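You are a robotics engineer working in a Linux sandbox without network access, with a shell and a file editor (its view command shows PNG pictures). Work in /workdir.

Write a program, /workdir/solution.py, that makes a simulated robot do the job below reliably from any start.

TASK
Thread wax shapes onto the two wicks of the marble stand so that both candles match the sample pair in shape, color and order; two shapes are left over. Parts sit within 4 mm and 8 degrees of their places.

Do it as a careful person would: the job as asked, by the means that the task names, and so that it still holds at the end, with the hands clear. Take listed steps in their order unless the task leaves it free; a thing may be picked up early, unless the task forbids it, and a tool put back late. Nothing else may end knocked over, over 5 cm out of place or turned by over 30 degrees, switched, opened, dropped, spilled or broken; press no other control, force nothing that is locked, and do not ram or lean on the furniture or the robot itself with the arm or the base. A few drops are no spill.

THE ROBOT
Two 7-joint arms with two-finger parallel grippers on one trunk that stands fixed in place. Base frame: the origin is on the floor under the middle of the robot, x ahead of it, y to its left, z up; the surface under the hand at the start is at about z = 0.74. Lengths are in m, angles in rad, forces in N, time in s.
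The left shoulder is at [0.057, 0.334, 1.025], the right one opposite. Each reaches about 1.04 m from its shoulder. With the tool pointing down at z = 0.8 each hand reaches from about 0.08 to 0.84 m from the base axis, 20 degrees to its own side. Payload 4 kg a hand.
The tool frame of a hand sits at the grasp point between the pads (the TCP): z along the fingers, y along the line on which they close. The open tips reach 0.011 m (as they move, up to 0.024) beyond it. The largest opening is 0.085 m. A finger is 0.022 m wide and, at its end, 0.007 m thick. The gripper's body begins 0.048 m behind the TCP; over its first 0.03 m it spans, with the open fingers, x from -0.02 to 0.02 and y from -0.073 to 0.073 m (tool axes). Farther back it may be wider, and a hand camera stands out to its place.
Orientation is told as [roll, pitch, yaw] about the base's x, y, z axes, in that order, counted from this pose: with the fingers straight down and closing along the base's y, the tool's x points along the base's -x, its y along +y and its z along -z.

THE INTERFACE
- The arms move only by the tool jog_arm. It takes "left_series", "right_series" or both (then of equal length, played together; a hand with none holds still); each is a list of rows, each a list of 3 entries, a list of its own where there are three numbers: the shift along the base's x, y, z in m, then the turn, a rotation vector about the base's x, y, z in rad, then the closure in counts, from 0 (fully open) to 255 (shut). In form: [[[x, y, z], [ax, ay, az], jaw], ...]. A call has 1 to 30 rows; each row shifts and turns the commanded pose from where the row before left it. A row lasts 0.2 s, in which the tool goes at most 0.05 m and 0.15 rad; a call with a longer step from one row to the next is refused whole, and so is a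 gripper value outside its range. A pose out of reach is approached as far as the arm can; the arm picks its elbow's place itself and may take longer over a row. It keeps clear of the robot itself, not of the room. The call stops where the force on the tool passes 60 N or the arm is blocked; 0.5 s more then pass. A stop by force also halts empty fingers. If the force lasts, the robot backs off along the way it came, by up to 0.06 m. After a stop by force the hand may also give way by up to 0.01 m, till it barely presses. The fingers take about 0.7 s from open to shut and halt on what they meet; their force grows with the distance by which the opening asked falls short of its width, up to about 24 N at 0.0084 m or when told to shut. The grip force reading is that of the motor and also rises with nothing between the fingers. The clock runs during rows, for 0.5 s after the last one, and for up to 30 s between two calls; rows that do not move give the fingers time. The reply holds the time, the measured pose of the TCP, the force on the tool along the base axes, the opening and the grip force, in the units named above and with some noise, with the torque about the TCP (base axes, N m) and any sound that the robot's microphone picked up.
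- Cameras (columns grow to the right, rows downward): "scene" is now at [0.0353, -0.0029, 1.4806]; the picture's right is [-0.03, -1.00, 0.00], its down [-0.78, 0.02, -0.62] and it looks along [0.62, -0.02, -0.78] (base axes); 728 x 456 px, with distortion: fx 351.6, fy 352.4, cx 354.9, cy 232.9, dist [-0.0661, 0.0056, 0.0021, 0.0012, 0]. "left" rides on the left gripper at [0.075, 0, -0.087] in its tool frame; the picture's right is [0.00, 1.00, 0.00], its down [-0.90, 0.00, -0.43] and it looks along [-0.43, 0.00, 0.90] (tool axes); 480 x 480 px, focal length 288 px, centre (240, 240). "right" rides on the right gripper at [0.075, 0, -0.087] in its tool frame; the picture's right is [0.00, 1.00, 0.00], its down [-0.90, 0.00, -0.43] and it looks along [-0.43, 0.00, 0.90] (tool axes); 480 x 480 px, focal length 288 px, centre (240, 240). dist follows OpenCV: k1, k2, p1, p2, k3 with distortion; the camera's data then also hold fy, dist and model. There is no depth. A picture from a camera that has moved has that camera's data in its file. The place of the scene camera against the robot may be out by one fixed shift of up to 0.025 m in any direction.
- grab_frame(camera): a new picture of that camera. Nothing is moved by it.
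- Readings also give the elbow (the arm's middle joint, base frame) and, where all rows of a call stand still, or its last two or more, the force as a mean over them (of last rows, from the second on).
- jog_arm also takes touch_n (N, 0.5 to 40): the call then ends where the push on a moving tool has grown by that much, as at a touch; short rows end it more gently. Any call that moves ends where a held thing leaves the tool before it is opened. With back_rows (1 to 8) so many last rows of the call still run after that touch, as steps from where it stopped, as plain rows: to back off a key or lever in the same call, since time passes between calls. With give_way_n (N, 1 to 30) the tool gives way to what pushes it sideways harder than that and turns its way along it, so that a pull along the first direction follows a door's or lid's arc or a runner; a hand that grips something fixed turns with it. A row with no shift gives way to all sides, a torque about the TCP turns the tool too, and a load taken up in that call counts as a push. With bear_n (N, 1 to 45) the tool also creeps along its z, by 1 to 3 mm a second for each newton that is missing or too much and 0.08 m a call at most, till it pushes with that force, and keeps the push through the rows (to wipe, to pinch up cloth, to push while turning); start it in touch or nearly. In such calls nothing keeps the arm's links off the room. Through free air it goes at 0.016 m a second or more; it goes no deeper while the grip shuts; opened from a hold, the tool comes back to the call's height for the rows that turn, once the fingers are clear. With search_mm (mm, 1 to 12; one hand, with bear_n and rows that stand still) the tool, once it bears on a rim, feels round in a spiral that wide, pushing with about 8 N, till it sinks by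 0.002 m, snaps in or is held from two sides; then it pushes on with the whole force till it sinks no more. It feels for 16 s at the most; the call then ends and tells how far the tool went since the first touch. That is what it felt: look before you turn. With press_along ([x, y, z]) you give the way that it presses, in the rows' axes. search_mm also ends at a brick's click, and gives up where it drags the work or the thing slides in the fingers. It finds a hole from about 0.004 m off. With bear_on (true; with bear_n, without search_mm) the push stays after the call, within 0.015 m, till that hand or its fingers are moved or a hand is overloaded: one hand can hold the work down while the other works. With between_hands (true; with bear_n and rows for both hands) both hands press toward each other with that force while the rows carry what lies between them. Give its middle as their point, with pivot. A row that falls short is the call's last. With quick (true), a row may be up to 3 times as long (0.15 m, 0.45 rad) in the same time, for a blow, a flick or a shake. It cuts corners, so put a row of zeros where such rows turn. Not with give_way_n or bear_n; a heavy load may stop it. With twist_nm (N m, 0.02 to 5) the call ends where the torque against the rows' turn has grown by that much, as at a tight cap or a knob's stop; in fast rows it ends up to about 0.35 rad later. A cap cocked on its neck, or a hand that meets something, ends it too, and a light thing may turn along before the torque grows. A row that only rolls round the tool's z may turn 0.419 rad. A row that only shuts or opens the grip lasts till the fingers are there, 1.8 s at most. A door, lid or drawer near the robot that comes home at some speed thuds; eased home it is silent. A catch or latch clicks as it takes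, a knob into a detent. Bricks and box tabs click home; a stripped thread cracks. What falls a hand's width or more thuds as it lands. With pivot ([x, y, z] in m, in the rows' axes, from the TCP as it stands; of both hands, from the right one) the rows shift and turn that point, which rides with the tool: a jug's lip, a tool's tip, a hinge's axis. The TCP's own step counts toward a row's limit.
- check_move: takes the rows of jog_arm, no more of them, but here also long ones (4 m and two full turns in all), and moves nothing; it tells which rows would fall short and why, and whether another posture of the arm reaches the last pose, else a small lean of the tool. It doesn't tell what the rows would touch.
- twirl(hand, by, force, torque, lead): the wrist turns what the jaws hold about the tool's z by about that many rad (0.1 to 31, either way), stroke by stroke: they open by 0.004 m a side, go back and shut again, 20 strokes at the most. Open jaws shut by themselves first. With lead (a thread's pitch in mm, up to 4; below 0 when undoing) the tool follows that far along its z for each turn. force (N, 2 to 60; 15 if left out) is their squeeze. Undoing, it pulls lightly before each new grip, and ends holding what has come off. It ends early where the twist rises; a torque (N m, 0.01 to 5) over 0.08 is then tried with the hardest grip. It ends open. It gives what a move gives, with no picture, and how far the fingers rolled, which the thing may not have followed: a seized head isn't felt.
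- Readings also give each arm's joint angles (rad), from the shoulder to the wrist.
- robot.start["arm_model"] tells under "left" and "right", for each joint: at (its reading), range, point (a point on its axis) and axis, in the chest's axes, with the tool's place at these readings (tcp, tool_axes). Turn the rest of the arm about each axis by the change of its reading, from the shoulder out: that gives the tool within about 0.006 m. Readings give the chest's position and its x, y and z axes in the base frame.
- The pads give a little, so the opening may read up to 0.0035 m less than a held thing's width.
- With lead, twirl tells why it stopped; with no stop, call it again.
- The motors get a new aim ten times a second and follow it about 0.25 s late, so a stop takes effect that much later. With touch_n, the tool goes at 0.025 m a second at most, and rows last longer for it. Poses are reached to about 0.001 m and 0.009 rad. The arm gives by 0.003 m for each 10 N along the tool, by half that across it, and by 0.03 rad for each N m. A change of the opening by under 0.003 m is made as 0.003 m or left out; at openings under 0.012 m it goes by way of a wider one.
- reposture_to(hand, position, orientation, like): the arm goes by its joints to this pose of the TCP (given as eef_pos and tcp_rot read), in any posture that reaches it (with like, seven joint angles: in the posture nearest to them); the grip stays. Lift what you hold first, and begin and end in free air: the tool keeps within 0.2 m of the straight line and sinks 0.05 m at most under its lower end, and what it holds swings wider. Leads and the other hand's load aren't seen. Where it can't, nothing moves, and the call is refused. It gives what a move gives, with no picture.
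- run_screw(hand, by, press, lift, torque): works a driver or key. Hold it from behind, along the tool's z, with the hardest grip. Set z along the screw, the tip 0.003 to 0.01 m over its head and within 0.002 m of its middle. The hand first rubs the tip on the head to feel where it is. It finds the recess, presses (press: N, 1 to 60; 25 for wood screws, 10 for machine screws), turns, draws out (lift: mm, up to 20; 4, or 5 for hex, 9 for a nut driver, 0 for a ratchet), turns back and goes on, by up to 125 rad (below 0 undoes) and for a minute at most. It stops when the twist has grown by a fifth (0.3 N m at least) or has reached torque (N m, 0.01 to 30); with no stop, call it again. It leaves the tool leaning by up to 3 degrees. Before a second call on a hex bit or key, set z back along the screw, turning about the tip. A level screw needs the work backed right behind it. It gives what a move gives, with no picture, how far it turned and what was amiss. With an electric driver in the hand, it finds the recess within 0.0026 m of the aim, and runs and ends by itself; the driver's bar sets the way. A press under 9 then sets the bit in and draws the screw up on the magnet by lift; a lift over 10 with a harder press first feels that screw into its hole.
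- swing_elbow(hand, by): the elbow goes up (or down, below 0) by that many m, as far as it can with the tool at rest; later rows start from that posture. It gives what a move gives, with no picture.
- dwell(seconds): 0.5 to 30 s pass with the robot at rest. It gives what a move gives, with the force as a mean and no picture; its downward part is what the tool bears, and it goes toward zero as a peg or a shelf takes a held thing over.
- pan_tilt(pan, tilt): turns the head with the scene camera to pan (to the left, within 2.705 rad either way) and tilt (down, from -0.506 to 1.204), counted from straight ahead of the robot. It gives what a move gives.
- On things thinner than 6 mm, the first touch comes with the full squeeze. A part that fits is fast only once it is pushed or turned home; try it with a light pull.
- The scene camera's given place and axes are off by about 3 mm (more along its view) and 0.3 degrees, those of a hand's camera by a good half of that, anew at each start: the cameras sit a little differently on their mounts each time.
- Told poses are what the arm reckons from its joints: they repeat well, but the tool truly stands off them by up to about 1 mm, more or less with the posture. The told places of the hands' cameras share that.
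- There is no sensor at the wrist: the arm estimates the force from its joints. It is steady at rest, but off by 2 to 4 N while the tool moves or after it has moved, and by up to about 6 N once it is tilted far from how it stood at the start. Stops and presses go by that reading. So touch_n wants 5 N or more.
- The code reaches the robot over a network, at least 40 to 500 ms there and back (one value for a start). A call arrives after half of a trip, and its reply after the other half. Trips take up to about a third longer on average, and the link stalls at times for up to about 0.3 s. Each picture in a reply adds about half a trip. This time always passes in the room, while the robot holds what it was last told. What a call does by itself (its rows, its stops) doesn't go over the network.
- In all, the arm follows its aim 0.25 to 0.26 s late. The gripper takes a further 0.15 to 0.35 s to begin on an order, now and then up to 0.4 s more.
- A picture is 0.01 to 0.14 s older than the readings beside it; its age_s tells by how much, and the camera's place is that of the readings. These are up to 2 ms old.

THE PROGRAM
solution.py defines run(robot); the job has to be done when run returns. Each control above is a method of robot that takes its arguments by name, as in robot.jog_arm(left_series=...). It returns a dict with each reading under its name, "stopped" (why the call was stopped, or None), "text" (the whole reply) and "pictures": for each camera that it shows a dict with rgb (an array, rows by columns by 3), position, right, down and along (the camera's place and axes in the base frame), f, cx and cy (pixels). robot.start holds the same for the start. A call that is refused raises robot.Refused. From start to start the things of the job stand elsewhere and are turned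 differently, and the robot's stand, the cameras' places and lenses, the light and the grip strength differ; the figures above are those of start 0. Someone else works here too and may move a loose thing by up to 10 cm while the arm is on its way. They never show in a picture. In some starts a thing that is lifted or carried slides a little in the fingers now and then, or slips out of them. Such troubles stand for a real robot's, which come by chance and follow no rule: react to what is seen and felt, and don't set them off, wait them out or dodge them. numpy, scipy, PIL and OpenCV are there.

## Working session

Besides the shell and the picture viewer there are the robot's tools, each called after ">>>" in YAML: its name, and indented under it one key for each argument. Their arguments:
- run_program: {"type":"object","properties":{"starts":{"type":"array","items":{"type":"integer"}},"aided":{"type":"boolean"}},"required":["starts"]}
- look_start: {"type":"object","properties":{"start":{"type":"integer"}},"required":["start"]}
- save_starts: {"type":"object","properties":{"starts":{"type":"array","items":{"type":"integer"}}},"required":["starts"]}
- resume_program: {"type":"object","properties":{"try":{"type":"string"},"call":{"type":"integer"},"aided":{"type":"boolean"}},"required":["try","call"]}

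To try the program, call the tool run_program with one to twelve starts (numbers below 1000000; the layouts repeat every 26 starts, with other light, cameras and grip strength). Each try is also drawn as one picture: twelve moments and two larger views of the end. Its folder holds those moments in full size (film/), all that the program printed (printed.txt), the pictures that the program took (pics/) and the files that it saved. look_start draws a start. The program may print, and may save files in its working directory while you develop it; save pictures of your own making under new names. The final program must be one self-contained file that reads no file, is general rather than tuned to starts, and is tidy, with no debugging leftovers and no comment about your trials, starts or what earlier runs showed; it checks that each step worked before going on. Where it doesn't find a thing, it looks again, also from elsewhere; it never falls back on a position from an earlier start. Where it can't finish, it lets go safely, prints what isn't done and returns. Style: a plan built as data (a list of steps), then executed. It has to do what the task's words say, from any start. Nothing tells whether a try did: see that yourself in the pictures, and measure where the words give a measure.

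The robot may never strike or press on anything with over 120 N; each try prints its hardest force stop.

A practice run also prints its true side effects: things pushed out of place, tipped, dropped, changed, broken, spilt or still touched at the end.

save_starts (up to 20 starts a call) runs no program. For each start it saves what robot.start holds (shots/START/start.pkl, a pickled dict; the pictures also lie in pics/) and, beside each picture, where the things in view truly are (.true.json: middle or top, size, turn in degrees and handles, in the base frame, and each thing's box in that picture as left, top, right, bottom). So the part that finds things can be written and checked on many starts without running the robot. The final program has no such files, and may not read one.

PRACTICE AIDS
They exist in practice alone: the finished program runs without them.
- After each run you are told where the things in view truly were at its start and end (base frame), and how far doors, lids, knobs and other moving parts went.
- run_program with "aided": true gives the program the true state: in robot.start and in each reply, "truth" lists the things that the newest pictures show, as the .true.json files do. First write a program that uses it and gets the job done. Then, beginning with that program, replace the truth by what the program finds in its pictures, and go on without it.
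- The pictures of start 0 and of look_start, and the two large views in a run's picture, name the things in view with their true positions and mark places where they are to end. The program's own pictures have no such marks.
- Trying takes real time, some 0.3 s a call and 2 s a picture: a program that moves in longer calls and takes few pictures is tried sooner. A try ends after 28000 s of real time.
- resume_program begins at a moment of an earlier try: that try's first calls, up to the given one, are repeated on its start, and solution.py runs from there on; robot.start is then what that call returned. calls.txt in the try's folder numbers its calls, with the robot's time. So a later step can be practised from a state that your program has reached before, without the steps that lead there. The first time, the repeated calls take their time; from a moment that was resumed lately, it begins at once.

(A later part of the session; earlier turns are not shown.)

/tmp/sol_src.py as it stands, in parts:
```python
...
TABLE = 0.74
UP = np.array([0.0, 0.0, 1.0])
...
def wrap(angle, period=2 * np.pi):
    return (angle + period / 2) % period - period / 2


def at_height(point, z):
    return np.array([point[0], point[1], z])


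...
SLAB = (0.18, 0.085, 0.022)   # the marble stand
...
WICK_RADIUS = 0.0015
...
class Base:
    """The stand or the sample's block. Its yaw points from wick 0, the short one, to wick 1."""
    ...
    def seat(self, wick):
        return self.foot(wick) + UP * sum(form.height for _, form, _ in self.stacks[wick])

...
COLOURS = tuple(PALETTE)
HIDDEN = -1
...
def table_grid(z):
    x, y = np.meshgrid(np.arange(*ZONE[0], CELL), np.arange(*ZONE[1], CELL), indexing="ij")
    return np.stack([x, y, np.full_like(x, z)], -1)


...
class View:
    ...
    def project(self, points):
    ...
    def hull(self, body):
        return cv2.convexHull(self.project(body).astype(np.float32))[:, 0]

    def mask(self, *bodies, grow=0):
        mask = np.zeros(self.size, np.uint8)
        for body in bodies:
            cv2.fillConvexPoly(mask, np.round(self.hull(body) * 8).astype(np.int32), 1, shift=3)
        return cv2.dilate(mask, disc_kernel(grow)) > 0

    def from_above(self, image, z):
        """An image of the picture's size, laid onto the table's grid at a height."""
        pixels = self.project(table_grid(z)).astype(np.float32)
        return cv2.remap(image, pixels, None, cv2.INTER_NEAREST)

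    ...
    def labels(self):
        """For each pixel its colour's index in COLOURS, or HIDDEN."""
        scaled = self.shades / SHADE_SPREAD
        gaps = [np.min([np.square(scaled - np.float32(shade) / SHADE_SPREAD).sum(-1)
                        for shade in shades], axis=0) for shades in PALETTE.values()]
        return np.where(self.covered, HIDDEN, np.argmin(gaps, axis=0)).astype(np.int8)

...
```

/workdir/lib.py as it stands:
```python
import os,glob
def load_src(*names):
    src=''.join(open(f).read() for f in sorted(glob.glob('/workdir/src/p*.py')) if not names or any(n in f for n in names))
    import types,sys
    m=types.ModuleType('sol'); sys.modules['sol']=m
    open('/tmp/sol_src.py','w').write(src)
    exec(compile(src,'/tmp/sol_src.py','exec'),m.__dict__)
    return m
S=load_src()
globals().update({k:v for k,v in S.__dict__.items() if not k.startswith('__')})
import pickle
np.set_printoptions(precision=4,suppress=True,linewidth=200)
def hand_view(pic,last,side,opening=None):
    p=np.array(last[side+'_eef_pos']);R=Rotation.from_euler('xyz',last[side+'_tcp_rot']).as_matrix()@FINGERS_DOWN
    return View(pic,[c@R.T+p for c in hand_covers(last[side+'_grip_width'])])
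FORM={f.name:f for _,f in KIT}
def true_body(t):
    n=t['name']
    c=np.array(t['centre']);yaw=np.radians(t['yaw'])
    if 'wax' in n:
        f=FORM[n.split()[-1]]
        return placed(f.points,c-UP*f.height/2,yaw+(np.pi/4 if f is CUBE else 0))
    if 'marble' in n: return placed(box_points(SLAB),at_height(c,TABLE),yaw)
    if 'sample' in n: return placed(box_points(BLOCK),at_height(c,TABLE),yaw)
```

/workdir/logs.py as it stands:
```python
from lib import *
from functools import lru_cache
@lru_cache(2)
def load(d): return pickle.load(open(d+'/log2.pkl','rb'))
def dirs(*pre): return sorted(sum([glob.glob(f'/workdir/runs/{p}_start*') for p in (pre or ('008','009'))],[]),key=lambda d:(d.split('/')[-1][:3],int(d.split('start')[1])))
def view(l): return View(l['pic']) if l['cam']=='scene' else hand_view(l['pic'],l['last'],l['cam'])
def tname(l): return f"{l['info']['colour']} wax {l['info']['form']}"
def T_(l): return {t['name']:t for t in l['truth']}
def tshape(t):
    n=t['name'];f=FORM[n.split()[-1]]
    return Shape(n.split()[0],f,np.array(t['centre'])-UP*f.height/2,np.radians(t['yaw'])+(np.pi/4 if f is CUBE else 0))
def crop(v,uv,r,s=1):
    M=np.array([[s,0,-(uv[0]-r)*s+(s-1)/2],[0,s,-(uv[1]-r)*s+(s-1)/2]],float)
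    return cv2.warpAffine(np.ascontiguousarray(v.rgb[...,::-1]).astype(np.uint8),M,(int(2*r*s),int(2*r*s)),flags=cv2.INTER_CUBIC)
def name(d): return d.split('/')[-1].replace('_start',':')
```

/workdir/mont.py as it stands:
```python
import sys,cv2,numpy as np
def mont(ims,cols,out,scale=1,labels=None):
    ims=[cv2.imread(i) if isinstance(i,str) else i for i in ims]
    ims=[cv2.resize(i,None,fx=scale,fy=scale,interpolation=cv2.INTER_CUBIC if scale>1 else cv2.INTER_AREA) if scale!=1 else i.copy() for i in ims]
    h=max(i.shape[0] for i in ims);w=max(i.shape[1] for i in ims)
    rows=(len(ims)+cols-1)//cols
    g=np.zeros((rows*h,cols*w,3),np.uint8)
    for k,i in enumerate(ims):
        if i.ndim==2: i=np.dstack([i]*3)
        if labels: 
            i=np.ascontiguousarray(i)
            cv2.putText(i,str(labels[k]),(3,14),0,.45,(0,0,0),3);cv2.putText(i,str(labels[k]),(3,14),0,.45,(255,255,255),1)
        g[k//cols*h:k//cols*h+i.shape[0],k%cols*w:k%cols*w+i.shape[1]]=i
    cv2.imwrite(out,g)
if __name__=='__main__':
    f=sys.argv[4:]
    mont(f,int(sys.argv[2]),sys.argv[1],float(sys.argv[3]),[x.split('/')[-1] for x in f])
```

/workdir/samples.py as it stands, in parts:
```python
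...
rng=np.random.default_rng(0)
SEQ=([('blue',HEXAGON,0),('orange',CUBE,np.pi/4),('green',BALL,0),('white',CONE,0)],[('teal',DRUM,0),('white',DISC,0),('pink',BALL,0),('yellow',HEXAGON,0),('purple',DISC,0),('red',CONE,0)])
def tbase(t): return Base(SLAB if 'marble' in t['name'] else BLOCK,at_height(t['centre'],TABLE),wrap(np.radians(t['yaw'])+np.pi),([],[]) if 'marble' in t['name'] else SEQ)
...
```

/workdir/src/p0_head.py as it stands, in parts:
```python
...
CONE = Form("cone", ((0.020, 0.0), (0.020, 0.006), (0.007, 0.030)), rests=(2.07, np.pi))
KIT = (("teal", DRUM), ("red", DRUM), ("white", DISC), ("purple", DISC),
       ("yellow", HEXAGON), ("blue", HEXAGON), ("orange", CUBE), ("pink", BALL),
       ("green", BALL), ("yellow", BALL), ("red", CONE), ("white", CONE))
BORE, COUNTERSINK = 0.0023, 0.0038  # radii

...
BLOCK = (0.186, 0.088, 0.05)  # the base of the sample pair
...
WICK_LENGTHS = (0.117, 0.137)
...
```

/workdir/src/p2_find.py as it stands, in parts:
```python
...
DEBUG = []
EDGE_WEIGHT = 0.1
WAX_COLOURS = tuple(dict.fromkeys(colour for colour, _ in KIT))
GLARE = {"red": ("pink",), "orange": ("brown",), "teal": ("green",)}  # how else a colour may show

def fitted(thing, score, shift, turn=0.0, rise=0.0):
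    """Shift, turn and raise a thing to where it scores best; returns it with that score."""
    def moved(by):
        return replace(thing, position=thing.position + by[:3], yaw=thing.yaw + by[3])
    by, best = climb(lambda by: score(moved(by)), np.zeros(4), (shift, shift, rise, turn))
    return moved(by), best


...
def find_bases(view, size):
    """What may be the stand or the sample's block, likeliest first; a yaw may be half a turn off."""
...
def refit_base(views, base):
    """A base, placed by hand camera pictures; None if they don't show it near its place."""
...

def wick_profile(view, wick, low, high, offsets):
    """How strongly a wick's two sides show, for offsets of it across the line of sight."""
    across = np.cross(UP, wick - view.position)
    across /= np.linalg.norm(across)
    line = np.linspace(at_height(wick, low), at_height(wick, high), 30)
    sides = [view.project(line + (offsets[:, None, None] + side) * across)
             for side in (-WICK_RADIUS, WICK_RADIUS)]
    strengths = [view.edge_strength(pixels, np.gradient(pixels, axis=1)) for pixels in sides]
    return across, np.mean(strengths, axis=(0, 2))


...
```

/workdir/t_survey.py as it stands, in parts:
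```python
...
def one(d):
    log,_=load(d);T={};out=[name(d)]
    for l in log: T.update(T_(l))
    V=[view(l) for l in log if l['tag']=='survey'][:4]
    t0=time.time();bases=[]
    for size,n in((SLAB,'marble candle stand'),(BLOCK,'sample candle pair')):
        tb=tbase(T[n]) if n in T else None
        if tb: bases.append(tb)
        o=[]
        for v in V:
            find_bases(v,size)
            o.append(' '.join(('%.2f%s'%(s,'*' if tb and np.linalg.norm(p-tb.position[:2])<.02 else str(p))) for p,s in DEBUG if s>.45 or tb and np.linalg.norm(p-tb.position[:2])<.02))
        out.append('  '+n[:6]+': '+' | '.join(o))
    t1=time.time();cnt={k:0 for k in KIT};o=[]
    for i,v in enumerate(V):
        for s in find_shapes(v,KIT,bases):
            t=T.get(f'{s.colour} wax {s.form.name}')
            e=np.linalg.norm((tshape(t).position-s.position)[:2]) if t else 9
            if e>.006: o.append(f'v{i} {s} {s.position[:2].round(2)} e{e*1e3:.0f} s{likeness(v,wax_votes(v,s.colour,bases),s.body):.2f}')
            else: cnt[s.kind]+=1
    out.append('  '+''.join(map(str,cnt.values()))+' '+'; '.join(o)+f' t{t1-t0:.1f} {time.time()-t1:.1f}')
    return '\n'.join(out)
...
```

View /workdir/v/a.png

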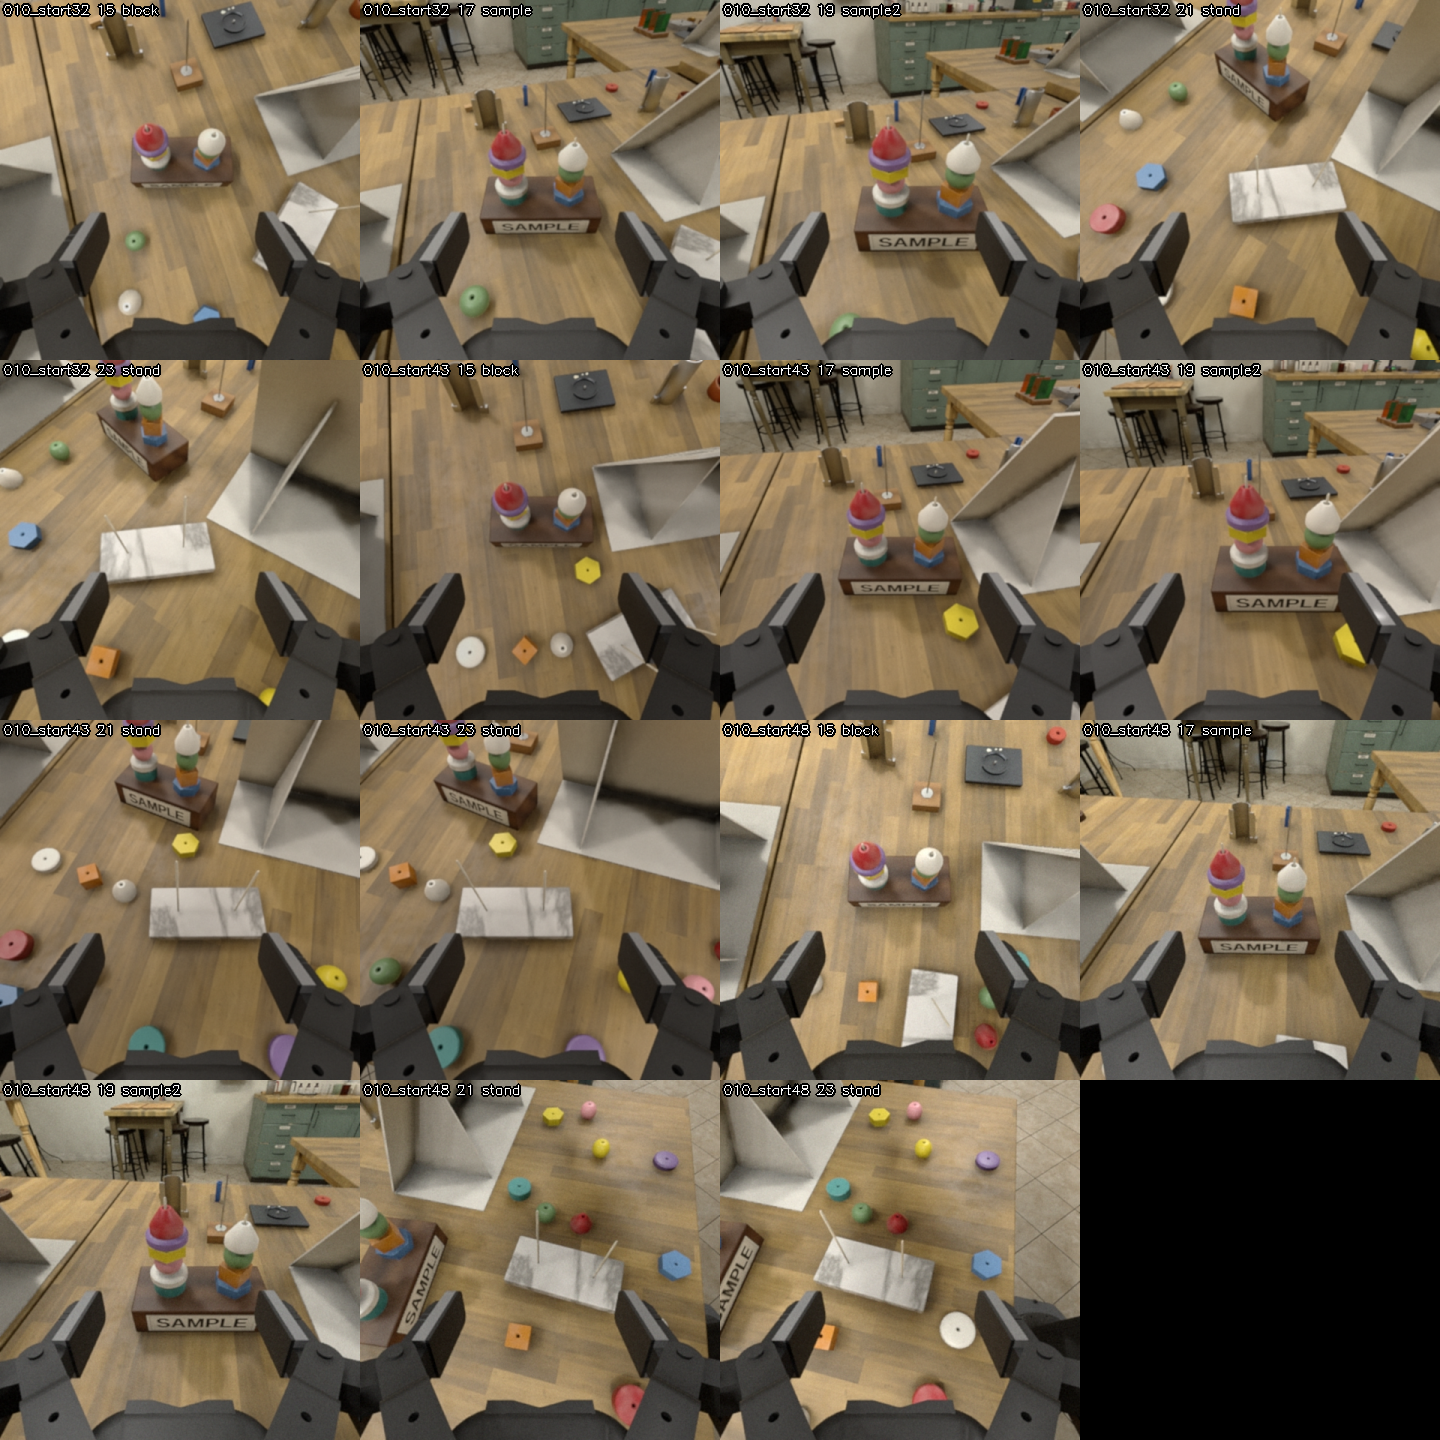

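```bash
cd /workdir; cat > x_wick.py <<'EOF'
import pickle,numpy as np,cv2
from scipy import ndimage
np.set_printoptions(precision=2,suppress=True,linewidth=200)
D=pickle.load(open('wick_strips.pkl','rb'))
off=np.linspace(-12,12,121)
def box(L,lo,hi):
    k=((off>=lo-1e-6)&(off<=hi+1e-6)).astype(np.float32);k/=k.sum()
    return ndimage.correlate1d(L,k,axis=0,mode='nearest')
def feat(s,m,cw=1,sm=1.5):
    L=np.log(np.maximum(s,0)+.15*m+1);b=L.mean(-1,keepdims=True)
    F=b+cw*(L-b)
    return ndimage.gaussian_filter1d(F,sm,axis=1,mode='nearest')
def thin(s,c,m,cw=3,w=1.6,g=2.0,f=3.2,sm=1.5,e=.03):
    F=feat(s,m,cw,sm);l,r=box(F,-f,-g),box(F,g,f)
    def dev(ref,lo,hi): return (box(F*F,lo,hi)-2*ref*box(F,lo,hi)+ref*ref).mean(-1).clip(0)
    E=np.sqrt(np.minimum(dev(l,-w,w),dev(r,-w,w)));N=np.sqrt(dev(l,-f,-g)+dev(r,g,f))+.5*np.sqrt(((l-r)**2).mean(-1))
    return ((E-N)/(E+N+e)*(1-box(c.astype(float),-f,f))).mean(1)
def pair(s,c,m,cw=3,sm=1.5,mn=True,e=.01,sg=1.5):
    F=feat(s,m,cw,sm);G=np.sqrt((ndimage.gaussian_filter1d(F,sg,axis=0,order=1)**2).mean(-1))*5
    G=G/np.sqrt(G+e)*(1-c)
    a,b=np.roll(G,7,0),np.roll(G,-7,0);o=(np.roll(G,16,0)+np.roll(G,-16,0))/2
    return ((np.minimum(a,b) if mn else (a+b)/2)-o).mean(1)
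def ridge(s,c,m,cw=3,sm=1.5,w=1.2,g=1.8,f=3.,e=.05):
    F=feat(s,m,cw,sm);C=box(F,-w,w);a,b=C-box(F,-f,-g),C-box(F,g,f)
    d=(a*b).mean(-1);return (d/np.sqrt(((a*a+b*b).mean(-1)/2)*((a*a+b*b).mean(-1)/2+e*e)+1e-9)*(1-c)).mean(1)
def test(nm,fn):
    R={}
    for o in D:
        P=[fn(*s)[20:-20] for s in o['strips']];i=[p.argmax() for p in P]
        sec=[max(p[k+15:].max(initial=0),p[:max(0,k-15)].max(initial=0))/p.max() for p,k in zip(P,i)]
        R.setdefault(o['key'],[]).append((np.linalg.solve(o['across'],off[20:-20][i]),min(p.max() for p in P),max(sec),o['n']))
    dev=[];bad=[]
    for k,r in R.items():
        E=np.array([x[0] for x in r]);d=np.linalg.norm(E-np.median(E,0),axis=1);dev+=list(d)
        bad+=[(k[0][4:],x[3],round(float(y),1)) for x,y in zip(r,d) if y>1.3]
    A=sum(R.values(),[]);print(nm,'dev rms %.2f p90 %.2f'%(np.sqrt(np.mean(np.minimum(dev,2)**2)),np.percentile(dev,90)),'peak',np.percentile([a[1] for a in A],[0,5,50]),'sec',np.percentile([a[2] for a in A],[50,95,100]),bad)
    return R
if __name__=='__main__':
    print(len(D))
    for cw in(1,3,6):
        test(f'thin{cw}',lambda *s:thin(*s,cw=cw));test(f'pair{cw}',lambda *s:pair(*s,cw=cw));test(f'pairm{cw}',lambda *s:pair(*s,cw=cw,mn=False));test(f'ridge{cw}',lambda *s:ridge(*s,cw=cw))
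EOF
python x_wick.py
```

```text
134
thin1 dev rms 0.52 p90 0.85 peak [0.08 0.14 0.34] sec [0.   0.   0.16] [('21', 83, 20.8), ('11', 223, 1.5), ('13', 30, 1.6)]
pair1 dev rms 0.53 p90 0.93 peak [0.03 0.07 0.17] sec [0.   0.21 0.6 ] [('21', 108, 1.4), ('13', 30, 1.5)]
pairm1 dev rms 0.67 p90 1.01 peak [0.07 0.1  0.22] sec [0.37 0.9  0.98] [('2', 297, 3.2), ('21', 108, 1.3), ('21', 177, 3.8), ('1', 225, 2.8), ('8', 218, 4.3), ('11', 175, 2.7), ('12', 178, 3.4), ('13', 62, 3.3), ('13', 300, 3.7)]
ridge1 dev rms 0.60 p90 1.10 peak [0.17 0.46 0.76] sec [0.23 0.56 0.95] [('4', 30, 1.4), ('7', 199, 1.4), ('9', 31, 1.4), ('11', 223, 1.9), ('13', 30, 2.4)]
thin3 dev rms 0.46 p90 0.74 peak [0.12 0.2  0.38] sec [0. 0. 0.] [('11', 223, 1.5)]
pair3 dev rms 0.49 p90 0.83 peak [0.07 0.1  0.2 ] sec [0.   0.22 0.65] [('5', 247, 1.5), ('13', 30, 1.4)]
pairm3 dev rms 0.85 p90 2.95 peak [0.09 0.13 0.25] sec [0.46 0.93 0.99] [('21', 108, 1.4), ('21', 177, 3.7), ('21', 268, 3.2), ('1', 225, 2.8), ('1', 252, 4.3), ('3', 268, 3.3), ('4', 262, 3.5), ('7', 257, 3.5), ('8', 218, 4.2), ('8', 245, 3.3), ('9', 221, 3.0), ('11', 252, 3.7), ('11', 175, 3.3), ('11', 223, 3.6), ('12', 178, 3.3), ('13', 62, 1.8), ('13', 119, 1.8), ('13', 240, 1.8), ('13', 300, 3.2), ('13', 329, 2.8)]
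ridge3 dev rms 0.50 p90 0.87 peak [0.38 0.61 0.83] sec [0.18 0.41 0.73] [('21', 83, 20.6), ('9', 31, 1.3)]
thin6 dev rms 0.43 p90 0.72 peak [0.13 0.21 0.41] sec [0. 0. 0.] []
pair6 dev rms 0.46 p90 0.74 peak [0.05 0.12 0.25] sec [0.   0.23 0.62] []
pairm6 dev rms 0.88 p90 3.18 peak [0.12 0.17 0.3 ] sec [0.55 0.96 0.99] [('21', 108, 1.4), ('21', 177, 3.7), ('21', 268, 3.1), ('0', 267, 3.3), ('1', 225, 3.0), ('1', 252, 4.4), ('3', 268, 3.0), ('4', 262, 3.5), ('7', 257, 3.4), ('8', 218, 4.3), ('8', 245, 3.3), ('9', 221, 3.3), ('11', 86, 3.2), ('11', 252, 3.5), ('11', 175, 3.2), ('11', 223, 3.7), ('12', 178, 5.8), ('13', 62, 1.8), ('13', 119, 2.0), ('13', 240, 1.6), ('13', 300, 3.4), ('13', 329, 2.6)]
ridge6 dev rms 0.47 p90 0.72 peak [0.42 0.65 0.85] sec [0.16 0.45 0.59] [('21', 83, 20.7)]
```

```bash
cd /workdir; python - <<'EOF'
import re
p='src/p2_find.py';s=open(p).read()
i=s.index('def wick_profile')
s=s[:i]+'''def wick_profile(view, wick, low, high):
    """How clearly something as thin as a wick stands out, for offsets across the line of sight."""
    across = np.cross(UP, wick - view.position)
    across /= np.linalg.norm(across)
    line = np.linspace(at_height(wick, low), at_height(wick, high), int((high - low) / 0.002) + 2)
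    pixels = view.project(line + SWEEP[:, None, None] * across).astype(np.float32)
    hidden = 1.0 - cv2.remap((~view.covered).astype(np.float32), pixels, None, cv2.INTER_NEAREST)
    logs = np.log(cv2.remap(view.rgb, pixels, None, cv2.INTER_CUBIC).clip(0) + 0.15 * view.rgb.mean() + 1)
    strip = ndimage.gaussian_filter1d(6 * logs - 5 * logs.mean(-1, keepdims=True), 1.5, axis=1)

    def mean(values, middle, half):
        band = np.abs(SWEEP - middle) < half + 1e-6
        return ndimage.correlate1d(values, band / band.sum(), axis=0, mode="nearest")

    def spread(about, *band):
        return (mean(strip ** 2, *band) - 2 * about * mean(strip, *band) + about ** 2).mean(-1).clip(0)
    flanks = [(side * (WICK_RADIUS + 0.0011), 0.0006) for side in (-1, 1)]
    beside = [mean(strip, *flank) for flank in flanks]
    signal = np.sqrt(np.minimum(*(spread(ground, 0, WICK_RADIUS + 0.0001) for ground in beside)))
    noise = (np.sqrt(sum(spread(ground, *flank) for ground, flank in zip(beside, flanks)))
             + np.sqrt(np.square(beside[0] - beside[1]).mean(-1)) / 2)
    return across, ((signal - noise) / (signal + noise + 0.03) * (1 - mean(hidden, 0, 0.003))).mean(1)


def measure_wick(views, stand, wick, top=None):
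    """Where a wick's tip is, from pictures taken from its sides; None if they don't show it."""
    tip = stand.tip(wick)
    top = top or tip[2]
    low = max(stand.seat(wick)[2] + 0.002, top - 0.09)
    sightings = []
    for view in views:
        across, profile = wick_profile(view, tip, low, top - 0.003)
        profile[np.abs(SWEEP) > 0.009] = 0
        if profile.max() > 0.05:
            sightings.append((across[:2], SWEEP[profile.argmax()]))
    if len(sightings) < 2:
        return None
    shift, _, _, (_, crossing) = np.linalg.lstsq(*zip(*sightings), rcond=None)
    return tip + (*shift, 0) if crossing > 0.2 else None


def measure_stand(views, stand):
    """The stand, placed by its wicks and turned by which is the taller; None if that doesn't show."""
    stand = refit_base(views, stand)
    tips = [stand and measure_wick(views, stand, wick, stand.tip(0)[2]) for wick in (0, 1)]
    if any(tip is None for tip in tips):
        return None
    low, high = stand.tip(0)[2] + 0.003, stand.tip(1)[2] - 0.003
    tall = [np.mean([wick_profile(view, tip, low, high)[1][np.abs(SWEEP) < 0.0011].max()
                     for view in views]) for tip in tips]
    DEBUG[:] = tall
    if abs(tall[1] - tall[0]) < 0.15:
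        return None
    along = (tips[1] - tips[0]) * np.sign(tall[1] - tall[0])
    return Base(SLAB, at_height(np.mean(tips, axis=0), TABLE), np.arctan2(along[1], along[0]))
'''
s=s.replace('''EDGE_WEIGHT = 0.1
''','''EDGE_WEIGHT = 0.1
SWEEP = np.linspace(-0.012, 0.012, 121)  # the offsets at which a wick is looked for
''')
open(p,'w').write(s)
EOF
cat > t_stand.py <<'EOF'
from samples import *
np.set_printoptions(precision=2)
for d in dirs(*sys.argv[1:]):
    log,_=load(d);L=[l for l in log if l['tag']=='stand']
    if not L: continue
    T={}
    for l in log[:log.index(L[-1])+1] if 0 else [x for x in log if x['n']<=L[-1]['n']]: T.update(T_(l))
    st=tbase(T['marble candle stand']);V=[view(l) for l in L]
    g=replace(st,position=st.position+np.r_[rng.uniform(-.006,.006,2),0],yaw=st.yaw+rng.uniform(-.05,.05))
    DEBUG[:]=[];rb=refit_base(V,g);m=measure_stand(V,g)
    print(name(d),rb and ((rb.position-st.position)[:2]*1e3,round(np.degrees(wrap(rb.yaw-st.yaw)),1)),np.array(DEBUG),m and ((m.position-st.position)[:2]*1e3,round(np.degrees(wrap(m.yaw-st.yaw)),1)))
EOF
python t_stand.py 008 009 010 | sed 's/np.float64//g; s/array//g'
```

```text
008:2 (([-3.73, -1.76]), (-0.1)) [0.03 0.41] (([-3.1 , -1.36]), (-0.0))
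008:21 (([-0.8 , -0.24]), (-0.3)) [-0.04  0.55] (([-0.05, -0.38]), (-0.1))
009:0 (([-1.35,  1.88]), (0.4)) [-0.04  0.6 ] (([-1.23,  1.64]), (0.5))
009:1 (([-1.65,  1.54]), (-0.1)) [-0.01  0.7 ] (([-1.18,  1.11]), (-0.1))
009:3 (([ 1.29, -2.35]), (0.5)) [-0.1   0.64] (([ 1.92, -2.25]), (0.5))
009:4 (([-3.27,  1.23]), (0.3)) [-0.    0.39] (([-2.79,  1.44]), (0.4))
009:5 (([ 1.72, -2.3 ]), (0.5)) [-0.01  0.56] (([ 1.84, -2.03]), (0.3))
009:7 (([ 1.49, -0.33]), (0.3)) [-0.08  0.77] (([ 1.28, -0.21]), (0.3))
009:8 (([-0.49, -2.4 ]), (0.6)) [0.02 0.54] (([-1.43, -1.75]), (0.6))
009:9 (([ 0.65, -0.52]), (0.3)) [-0.07  0.43] (([ 0.37, -0.33]), (0.2))
009:10 (([ 0.39, -2.96]), (0.2)) [-0.05  0.66] (([ 0.44, -3.04]), (0.3))
009:11 (([2.41, 0.8 ]), (0.6)) [-0.04  0.43] (([1.16, 0.54]), (0.2))
009:12 (([1.58, 1.3 ]), (0.5)) [-0.05  0.28] (([1.77, 0.65]), (0.9))
009:13 (([-5.08, -1.39]), (0.0)) [0.01 0.67] (([-5.31, -0.91]), (-0.3))
010:32 (([ 1.13, -1.45]), (0.2)) [-0.11  0.14] (([ 2.07, -0.87]), (0.3))
010:40 (([1.06, 2.6 ]), (0.5)) [-0.08  0.42] (([-0.05,  2.81]), (0.5))
010:42 (([-1.24,  0.99]), (-0.1)) [-0.05  0.34] (([0.21, 1.  ]), (-0.0))
010:43 (([ 0.75, -1.23]), (0.4)) [0.   0.39] (([-0.11, -1.29]), (0.5))
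010:44 (([1.41, 1.8 ]), (0.6)) [-0.07  0.62] (([1.41, 1.82]), (0.1))
010:45 (([-0.19, -1.11]), (0.4)) [0.01 0.42] (([-1.74, -0.99]), (0.1))
010:48 (([-0.9 , -0.24]), (0.5)) [-0.09  0.26] (([-0.26,  0.06]), (1.0))
010:49 (([-1.79, -1.17]), (0.1)) [-0.04  0.39] (([ 0.89, -1.79]), (-0.2))
010:51 (([-1.23,  0.81]), (-0.2)) [-0.01  0.53] (([-0.92, -0.37]), (0.3))
```

```bash
cd /workdir; cat >> src/p2_find.py <<'EOF'


# ---------------------------------------------------------------- reading the sample

def stack_score(view, shapes):
    """The picture's area that has the colours of shapes stacked bottom up, less that which hasn't."""
    drawn = np.full(view.size, HIDDEN, np.int8)
    for shape in shapes:
        cv2.fillConvexPoly(drawn, np.round(view.hull(shape.body) * 8).astype(np.int32),
                           COLOURS.index(shape.colour), shift=3)
    known = (drawn != HIDDEN) & ~view.covered
    return np.sum(np.where(view.labels[known] == drawn[known], 1, -0.7))


def likely_stacks(views, block, wick):
    """What may be on one of the sample's wicks, with scores. Flat sides are square or cornerwise."""
    parts = [(colour, form, turn) for colour, form in KIT
             for turn in ((0, form.period / 2) if form.sides else (0,))]

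    def scored(stack):
        shapes = replace(block, stacks=(stack, stack)).shapes(wick)
        return sum(stack_score(view, shapes) for view in views), stack

    def takes(stack, part):
        return (all(form is not CONE and (colour, form) != part[:2] for colour, form, _ in stack)
                and sum(form.height for _, form, _ in stack + [part]) < max(WICK_LENGTHS))
    found, beam = [], [(0, [])]
    while beam:
        grown = [scored(stack + [part]) for _, stack in beam for part in parts if takes(stack, part)]
        beam = sorted(grown, key=lambda entry: -entry[0])[:10]
        found += beam
    return found


def read_sample(views, block):
    """The sample with its stacks, the taller on wick 1; None if the pictures don't bear them out."""
    def score(base):
        return sum(stack_score(view, base.shapes(wick)) for view in views for wick in (0, 1))
    for _ in range(2):
        pairs = itertools.product(*(likely_stacks(views, block, wick) for wick in (0, 1)))
        pairs = [(a + b, (one, other)) for (a, one), (b, other) in pairs
                 if not {part[:2] for part in one} & {part[:2] for part in other}]
        DEBUG[:] = sorted(pairs, key=lambda pair: -pair[0])[:2]
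        stacks = max(pairs, key=lambda pair: pair[0])[1]
        block, best = fitted(replace(block, stacks=stacks), score, 0.003, 0.03)
    area = sum(np.sum(view.mask(*(shape.body for shape in block.shapes(wick))))
               for view in views for wick in (0, 1))
    DEBUG.append(best / area)
    if sum(map(len, stacks)) != len(KIT) - LEFT_OVER or best < 0.4 * area:
        return None
    if block.seat(0)[2] > block.seat(1)[2]:
        return replace(block, yaw=block.yaw + np.pi, stacks=stacks[::-1])
    return block
EOF
sed -i 's/^BORE, COUNTERSINK/LEFT_OVER = 2\nBORE, COUNTERSINK/' src/p0_head.py
cat > t_sample.py <<'EOF'
from samples import *
import time
from multiprocessing import Pool
np.set_printoptions(precision=1)
def f(st): return [' '.join(c[:3]+f.name[0:2]+("'" if t else '') for c,f,t in s) for s in st]
def one(d):
    log,_=load(d);L=[l for l in log if l['tag'] in sys.argv[1].split(',')]
    if not L: return ''
    T={}
    for l in log: T.update(T_(l))
    if 'sample candle pair' in T: st=tbase(T['sample candle pair'])
    else: st=max(find_bases(view([l for l in log if l['tag'] in('block','sample')][0]),BLOCK)[:1])
    V=[view(l) for l in L];t0=time.time()
    g=Base(BLOCK,st.position+np.r_[rng.uniform(-.008,.008,2),0],st.yaw+rng.uniform(-.08,.08)+np.pi*rng.integers(2))
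    rb=refit_base(V,g)
    if not rb: return name(d)+' no block'
    m=read_sample(V,rb);(s1,a),(s2,b),q=DEBUG
    ok=m and f(m.stacks)==f(SEQ)
    return f"{name(d)} {(rb.position-st.position)[:2]*1e3} {np.degrees(wrap(rb.yaw-st.yaw,np.pi)):.1f} ok={ok} q{q:.2f} margin {(s1-s2)/s1:.3f} {set(' '.join(f(a)).split())^set(' '.join(f(b)).split())} {'' if ok else f(a)} t{time.time()-t0:.1f}"
with Pool(2) as p: print('\n'.join(x for x in p.map(one,dirs(*sys.argv[2:])) if x))
EOF
export OMP_NUM_THREADS=1; python t_sample.py sample 008 009 010; python t_sample.py sample2 010
```

```text
008:2 [-3.3 -1.7] -0.1 ok=True q0.82 margin 0.011 {'bluhe', "bluhe'"}  t1.5
008:21 [ 1.5 -0.4] 0.0 ok=True q0.80 margin 0.012 {'bluhe', "bluhe'"}  t1.5
009:0 [-2.7  1.1] -0.1 ok=True q0.79 margin 0.012 {'bluhe', "bluhe'"}  t1.4
009:1 [-1.  1.] 0.3 ok=True q0.81 margin 0.011 {'bluhe', "bluhe'"}  t1.5
009:3 [ 2.7 -2.7] -0.1 ok=True q0.80 margin 0.013 {'bluhe', "bluhe'"}  t1.6
009:4 [-2.5 -0.3] 0.5 ok=True q0.83 margin 0.013 {'bluhe', "bluhe'"}  t1.5
009:5 [ 1.2 -2.8] 0.6 ok=True q0.82 margin 0.012 {'bluhe', "bluhe'"}  t1.4
009:7 [ 3.8 -2.4] 0.1 ok=True q0.83 margin 0.011 {'bluhe', "bluhe'"}  t1.5
009:8 [-2.5 -1.3] 0.1 ok=True q0.82 margin 0.009 {'yelhe', "yelhe'"}  t1.6
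009:9 [-1.  -0.5] 0.0 ok=True q0.80 margin 0.012 {'bluhe', "bluhe'"}  t1.4
009:10 [ 4.5 -2.4] -0.9 ok=True q0.82 margin 0.012 {'bluhe', "bluhe'"}  t1.4
009:11 [ 2.9 -2.9] -0.2 ok=True q0.81 margin 0.014 {'bluhe', "bluhe'"}  t1.5
009:12 [0.9 1.8] -0.2 ok=True q0.81 margin 0.012 {'bluhe', "bluhe'"}  t1.5
009:13 [-5.  -4.5] -0.1 ok=True q0.81 margin 0.013 {'bluhe', "bluhe'"}  t1.4
010:32 [-0.  -2.6] 0.3 ok=True q0.79 margin 0.010 {'bluhe', "bluhe'"}  t1.5
010:40 [2.1 2.5] 0.5 ok=True q0.80 margin 0.008 {'bluhe', "bluhe'"}  t1.5
010:42 [ 2.1 -0.1] 0.1 ok=True q0.80 margin 0.009 {'bluhe', "bluhe'"}  t1.5
010:43 [-1.1  0. ] -0.1 ok=True q0.80 margin 0.011 {'bluhe', "bluhe'"}  t1.5
010:44 [1.5 1.3] 0.4 ok=True q0.83 margin 0.011 {'bluhe', "bluhe'"}  t1.5
010:45 [1.6 1.8] -0.6 ok=True q0.81 margin 0.011 {'bluhe', "bluhe'"}  t1.5
010:48 [2.2 0.9] -0.4 ok=True q0.79 margin 0.013 {'bluhe', "bluhe'"}  t1.4
010:49 [-0.5 -3. ] -0.5 ok=True q0.80 margin 0.010 {'bluhe', "bluhe'"}  t1.5
010:51 [ 1.  -1.9] -0.0 ok=True q0.80 margin 0.010 {'bluhe', "bluhe'"}  t1.3
010:32 [ 3.3 -2.6] 0.8 ok=True q0.82 margin 0.011 {"bluhe'", 'bluhe'}  t1.6
010:40 [1.8 5.2] 0.7 ok=True q0.82 margin 0.009 {"bluhe'", 'bluhe'}  t1.5
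010:42 [2.4 0.6] 0.2 ok=True q0.84 margin 0.013 {"bluhe'", 'bluhe'}  t1.6
010:43 [2.5 1. ] 0.1 ok=True q0.80 margin 0.009 {"bluhe'", 'bluhe'}  t1.5
010:44 [-0.3  2.4] -0.3 ok=True q0.85 margin 0.012 {"bluhe'", 'bluhe'}  t1.5
010:45 [1.3 1.6] 0.3 ok=True q0.79 margin 0.010 {"bluhe'", 'bluhe'}  t1.5
010:48 [2.4 3.1] -0.2 ok=True q0.82 margin 0.011 {"bluhe'", 'bluhe'}  t1.6
010:49 [ 0.7 -2.7] -0.1 ok=True q0.82 margin 0.011 {"bluhe'", 'bluhe'}  t1.5
010:51 [ 2. -1.] -0.4 ok=True q0.81 margin 0.010 {"bluhe'", 'bluhe'}  t1.5
```

```bash
cd /workdir; wc -l src/*.py; tail -5 src/p2_find.py; python - <<'EOF'
from logs import *
# the drops seen so far: where the hand was, what the reply said
for d in dirs('008','009'):
    log,calls=load(d)
    for c in calls:
        if 'left the tool' in c[3]:
            t=c[3];side='left' if 'left_series' in c[4] else 'right'
            print(name(d),c[0],c[2][:3],[l for l in t.split('\n') if side+'_eef' in l or side+'_grip_w' in l],len(c[4][side+'_series']))
print(t[:700])
EOF
```

```text
  184 src/p0_head.py
  171 src/p1_view.py
  268 src/p2_find.py
   96 src/p3_hand.py
  126 src/p4_motion.py
  845 total
    if sum(map(len, stacks)) != len(KIT) - LEFT_OVER or best < 0.4 * area:
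        return None
    if block.seat(0)[2] > block.seat(1)[2]:
        return replace(block, yaw=block.yaw + np.pi, stacks=stacks[::-1])
    return block
008:21 159 ['play', 'move_to_height', 'job'] ['right_eef_pos: [0.7487, -0.3782, 0.9418]', 'right_grip_width: 0.026'] 7
009:1 87 ['play', 'move_to_height', 'job'] ['left_eef_pos: [0.8148, 0.3483, 0.8906]', 'left_grip_width: 0.02'] 7
009:9 112 ['play', 'go', 'travel'] ['left_eef_pos: [0.6653, 0.1151, 0.969]', 'left_grip_width: 0.0387'] 13
009:9 156 ['play', 'move_to_height', 'job'] ['left_eef_pos: [0.5756, 0.1358, 0.9651]', 'left_grip_width: 0.0265'] 7
009:9 174 ['play', 'move_to_height', 'job'] ['left_eef_pos: [0.5611, 0.1343, 0.9277]', 'left_grip_width: 0.0265'] 7
009:10 56 ['play', 'go', 'travel'] ['right_eef_pos: [0.5329, -0.0469, 0.9692]', 'right_grip_width: 0.0344'] 11
009:10 102 ['play', 'move_to_height', 'job'] ['left_eef_pos: [0.6256, 0.3151, 0.9056]', 'left_grip_width: 0.02'] 7
time: 167.4
left_eef_pos: [0.6256, 0.3151, 0.9056]
left_tcp_rot: [0.0, 0.665, -2.619]
left_force: [-0.9, 0.1, 2.1]
left_wrist_torque: [0.16, -0.14, -0.27]
left_grip_width: 0.02
left_grasp_force: 0.1
left_joint angles: [0.848, 0.653, 0.864, 1.932, -0.201, 0.227, -0.567]
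left_elbow: [0.2368, 0.141, 1.356]
right_eef_pos: [0.62, -0.4996, 1.11]
right_tcp_rot: [-0.001, 0.658, 3.138]
right_force: [0.7, -1.9, -0.8]
right_wrist_torque: [0.46, 0.03, -0.02]
right_grip_width: 0.0853
right_grasp_force: 0.0
right_joint angles: [-0.407, 0.246, 0.033, 1.576, -0.401, 0.749, 0.651]
right_elbow: [0.152, -0.3761, 1.433]
left joints allow a turn about the tool's z of: [4.887, -3.491]
chest position: [-0.0, -0.00
```

```bash
cd /workdir; cat > t_disp.py <<'EOF'
from samples import *
from mont import mont
ims=[];labs=[]
for d in dirs('010'):
    log,_=load(d);T={}
    for l in log: T.update(T_(l))
    V=[view(l) for l in log if l['tag']=='survey'][:4]
    sh=np.array(T['yellow wax ball']['centre'][:2])-(.616,-.138)
    G=table_grid(TABLE)[...,:2]-sh;x,y=G[...,0],G[...,1]
    R=dict(floor=(x>.45)&(x<.68)&(y<-.42)&(y>-.6),back=(x>.82)&(x<.86)&(y>-.3)&(y<.0),left=(x>.66)&(x<.85)&(y>.54)&(y<.6))
    o=[]
    for k,m in R.items():
        X=np.vstack([v.from_above(v.shades,TABLE)[m&(v.from_above((~v.covered).astype(np.uint8),TABLE)>0)] for v in V])
        o.append(k+' '+' '.join('%.2f/%.2f'%tuple(np.percentile(X[:,i],[10,90])) for i in range(3)) if len(X) else k)
    print(name(d),' | '.join(o))
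EOF
python t_disp.py
```

```text
010:32 floor -0.09/-0.07 -0.23/-0.20 0.13/0.26 | back -0.13/-0.12 -0.28/-0.25 0.15/0.42 | left -0.12/-0.09 -0.22/-0.19 -0.28/-0.00
010:40 floor -0.09/-0.07 -0.22/-0.19 0.06/0.21 | back -0.13/-0.11 -0.27/-0.24 0.14/0.38 | left -0.12/-0.10 -0.25/-0.20 -0.24/0.05
010:41 floor -0.10/-0.07 -0.23/-0.18 0.05/0.25 | back -0.13/-0.12 -0.28/-0.23 0.13/0.42 | left -0.11/-0.09 -0.22/-0.18 -0.23/0.04
010:42 floor -0.10/-0.07 -0.24/-0.20 0.16/0.29 | back -0.13/-0.12 -0.28/-0.23 0.14/0.42 | left -0.11/-0.10 -0.22/-0.20 -0.23/0.02
010:43 floor -0.09/-0.07 -0.22/-0.16 -0.06/0.18 | back -0.13/-0.12 -0.26/-0.24 0.12/0.42 | left -0.12/-0.09 -0.24/-0.18 -0.31/-0.01
010:44 floor -0.10/-0.08 -0.25/-0.21 0.14/0.28 | back -0.14/-0.12 -0.29/-0.25 0.15/0.44 | left -0.12/-0.10 -0.23/-0.20 -0.28/0.02
010:45 floor -0.09/-0.08 -0.25/-0.21 0.15/0.28 | back -0.13/-0.11 -0.28/-0.25 0.16/0.40 | left -0.12/-0.09 -0.22/-0.18 -0.21/0.07
010:46 floor -0.09/-0.06 -0.22/-0.16 -0.02/0.21 | back -0.13/-0.11 -0.26/-0.24 0.12/0.39 | left -0.12/-0.09 -0.23/-0.20 -0.24/0.07
010:48 floor -0.09/-0.07 -0.21/-0.18 0.10/0.22 | back -0.13/-0.12 -0.25/-0.23 0.12/0.39 | left -0.12/-0.09 -0.23/-0.18 -0.29/0.04
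010:49 floor -0.10/-0.08 -0.25/-0.21 0.12/0.23 | back -0.14/-0.12 -0.29/-0.23 0.14/0.46 | left -0.12/-0.10 -0.23/-0.20 -0.23/0.06
010:50 floor -0.08/-0.06 -0.22/-0.16 -0.02/0.21 | back -0.12/-0.11 -0.27/-0.24 0.12/0.39 | left -0.12/-0.08 -0.25/-0.18 -0.25/0.05
010:51 floor -0.09/-0.07 -0.24/-0.21 0.12/0.23 | back -0.13/-0.12 -0.28/-0.25 0.13/0.42 | left -0.12/-0.09 -0.25/-0.20 -0.25/0.06
```

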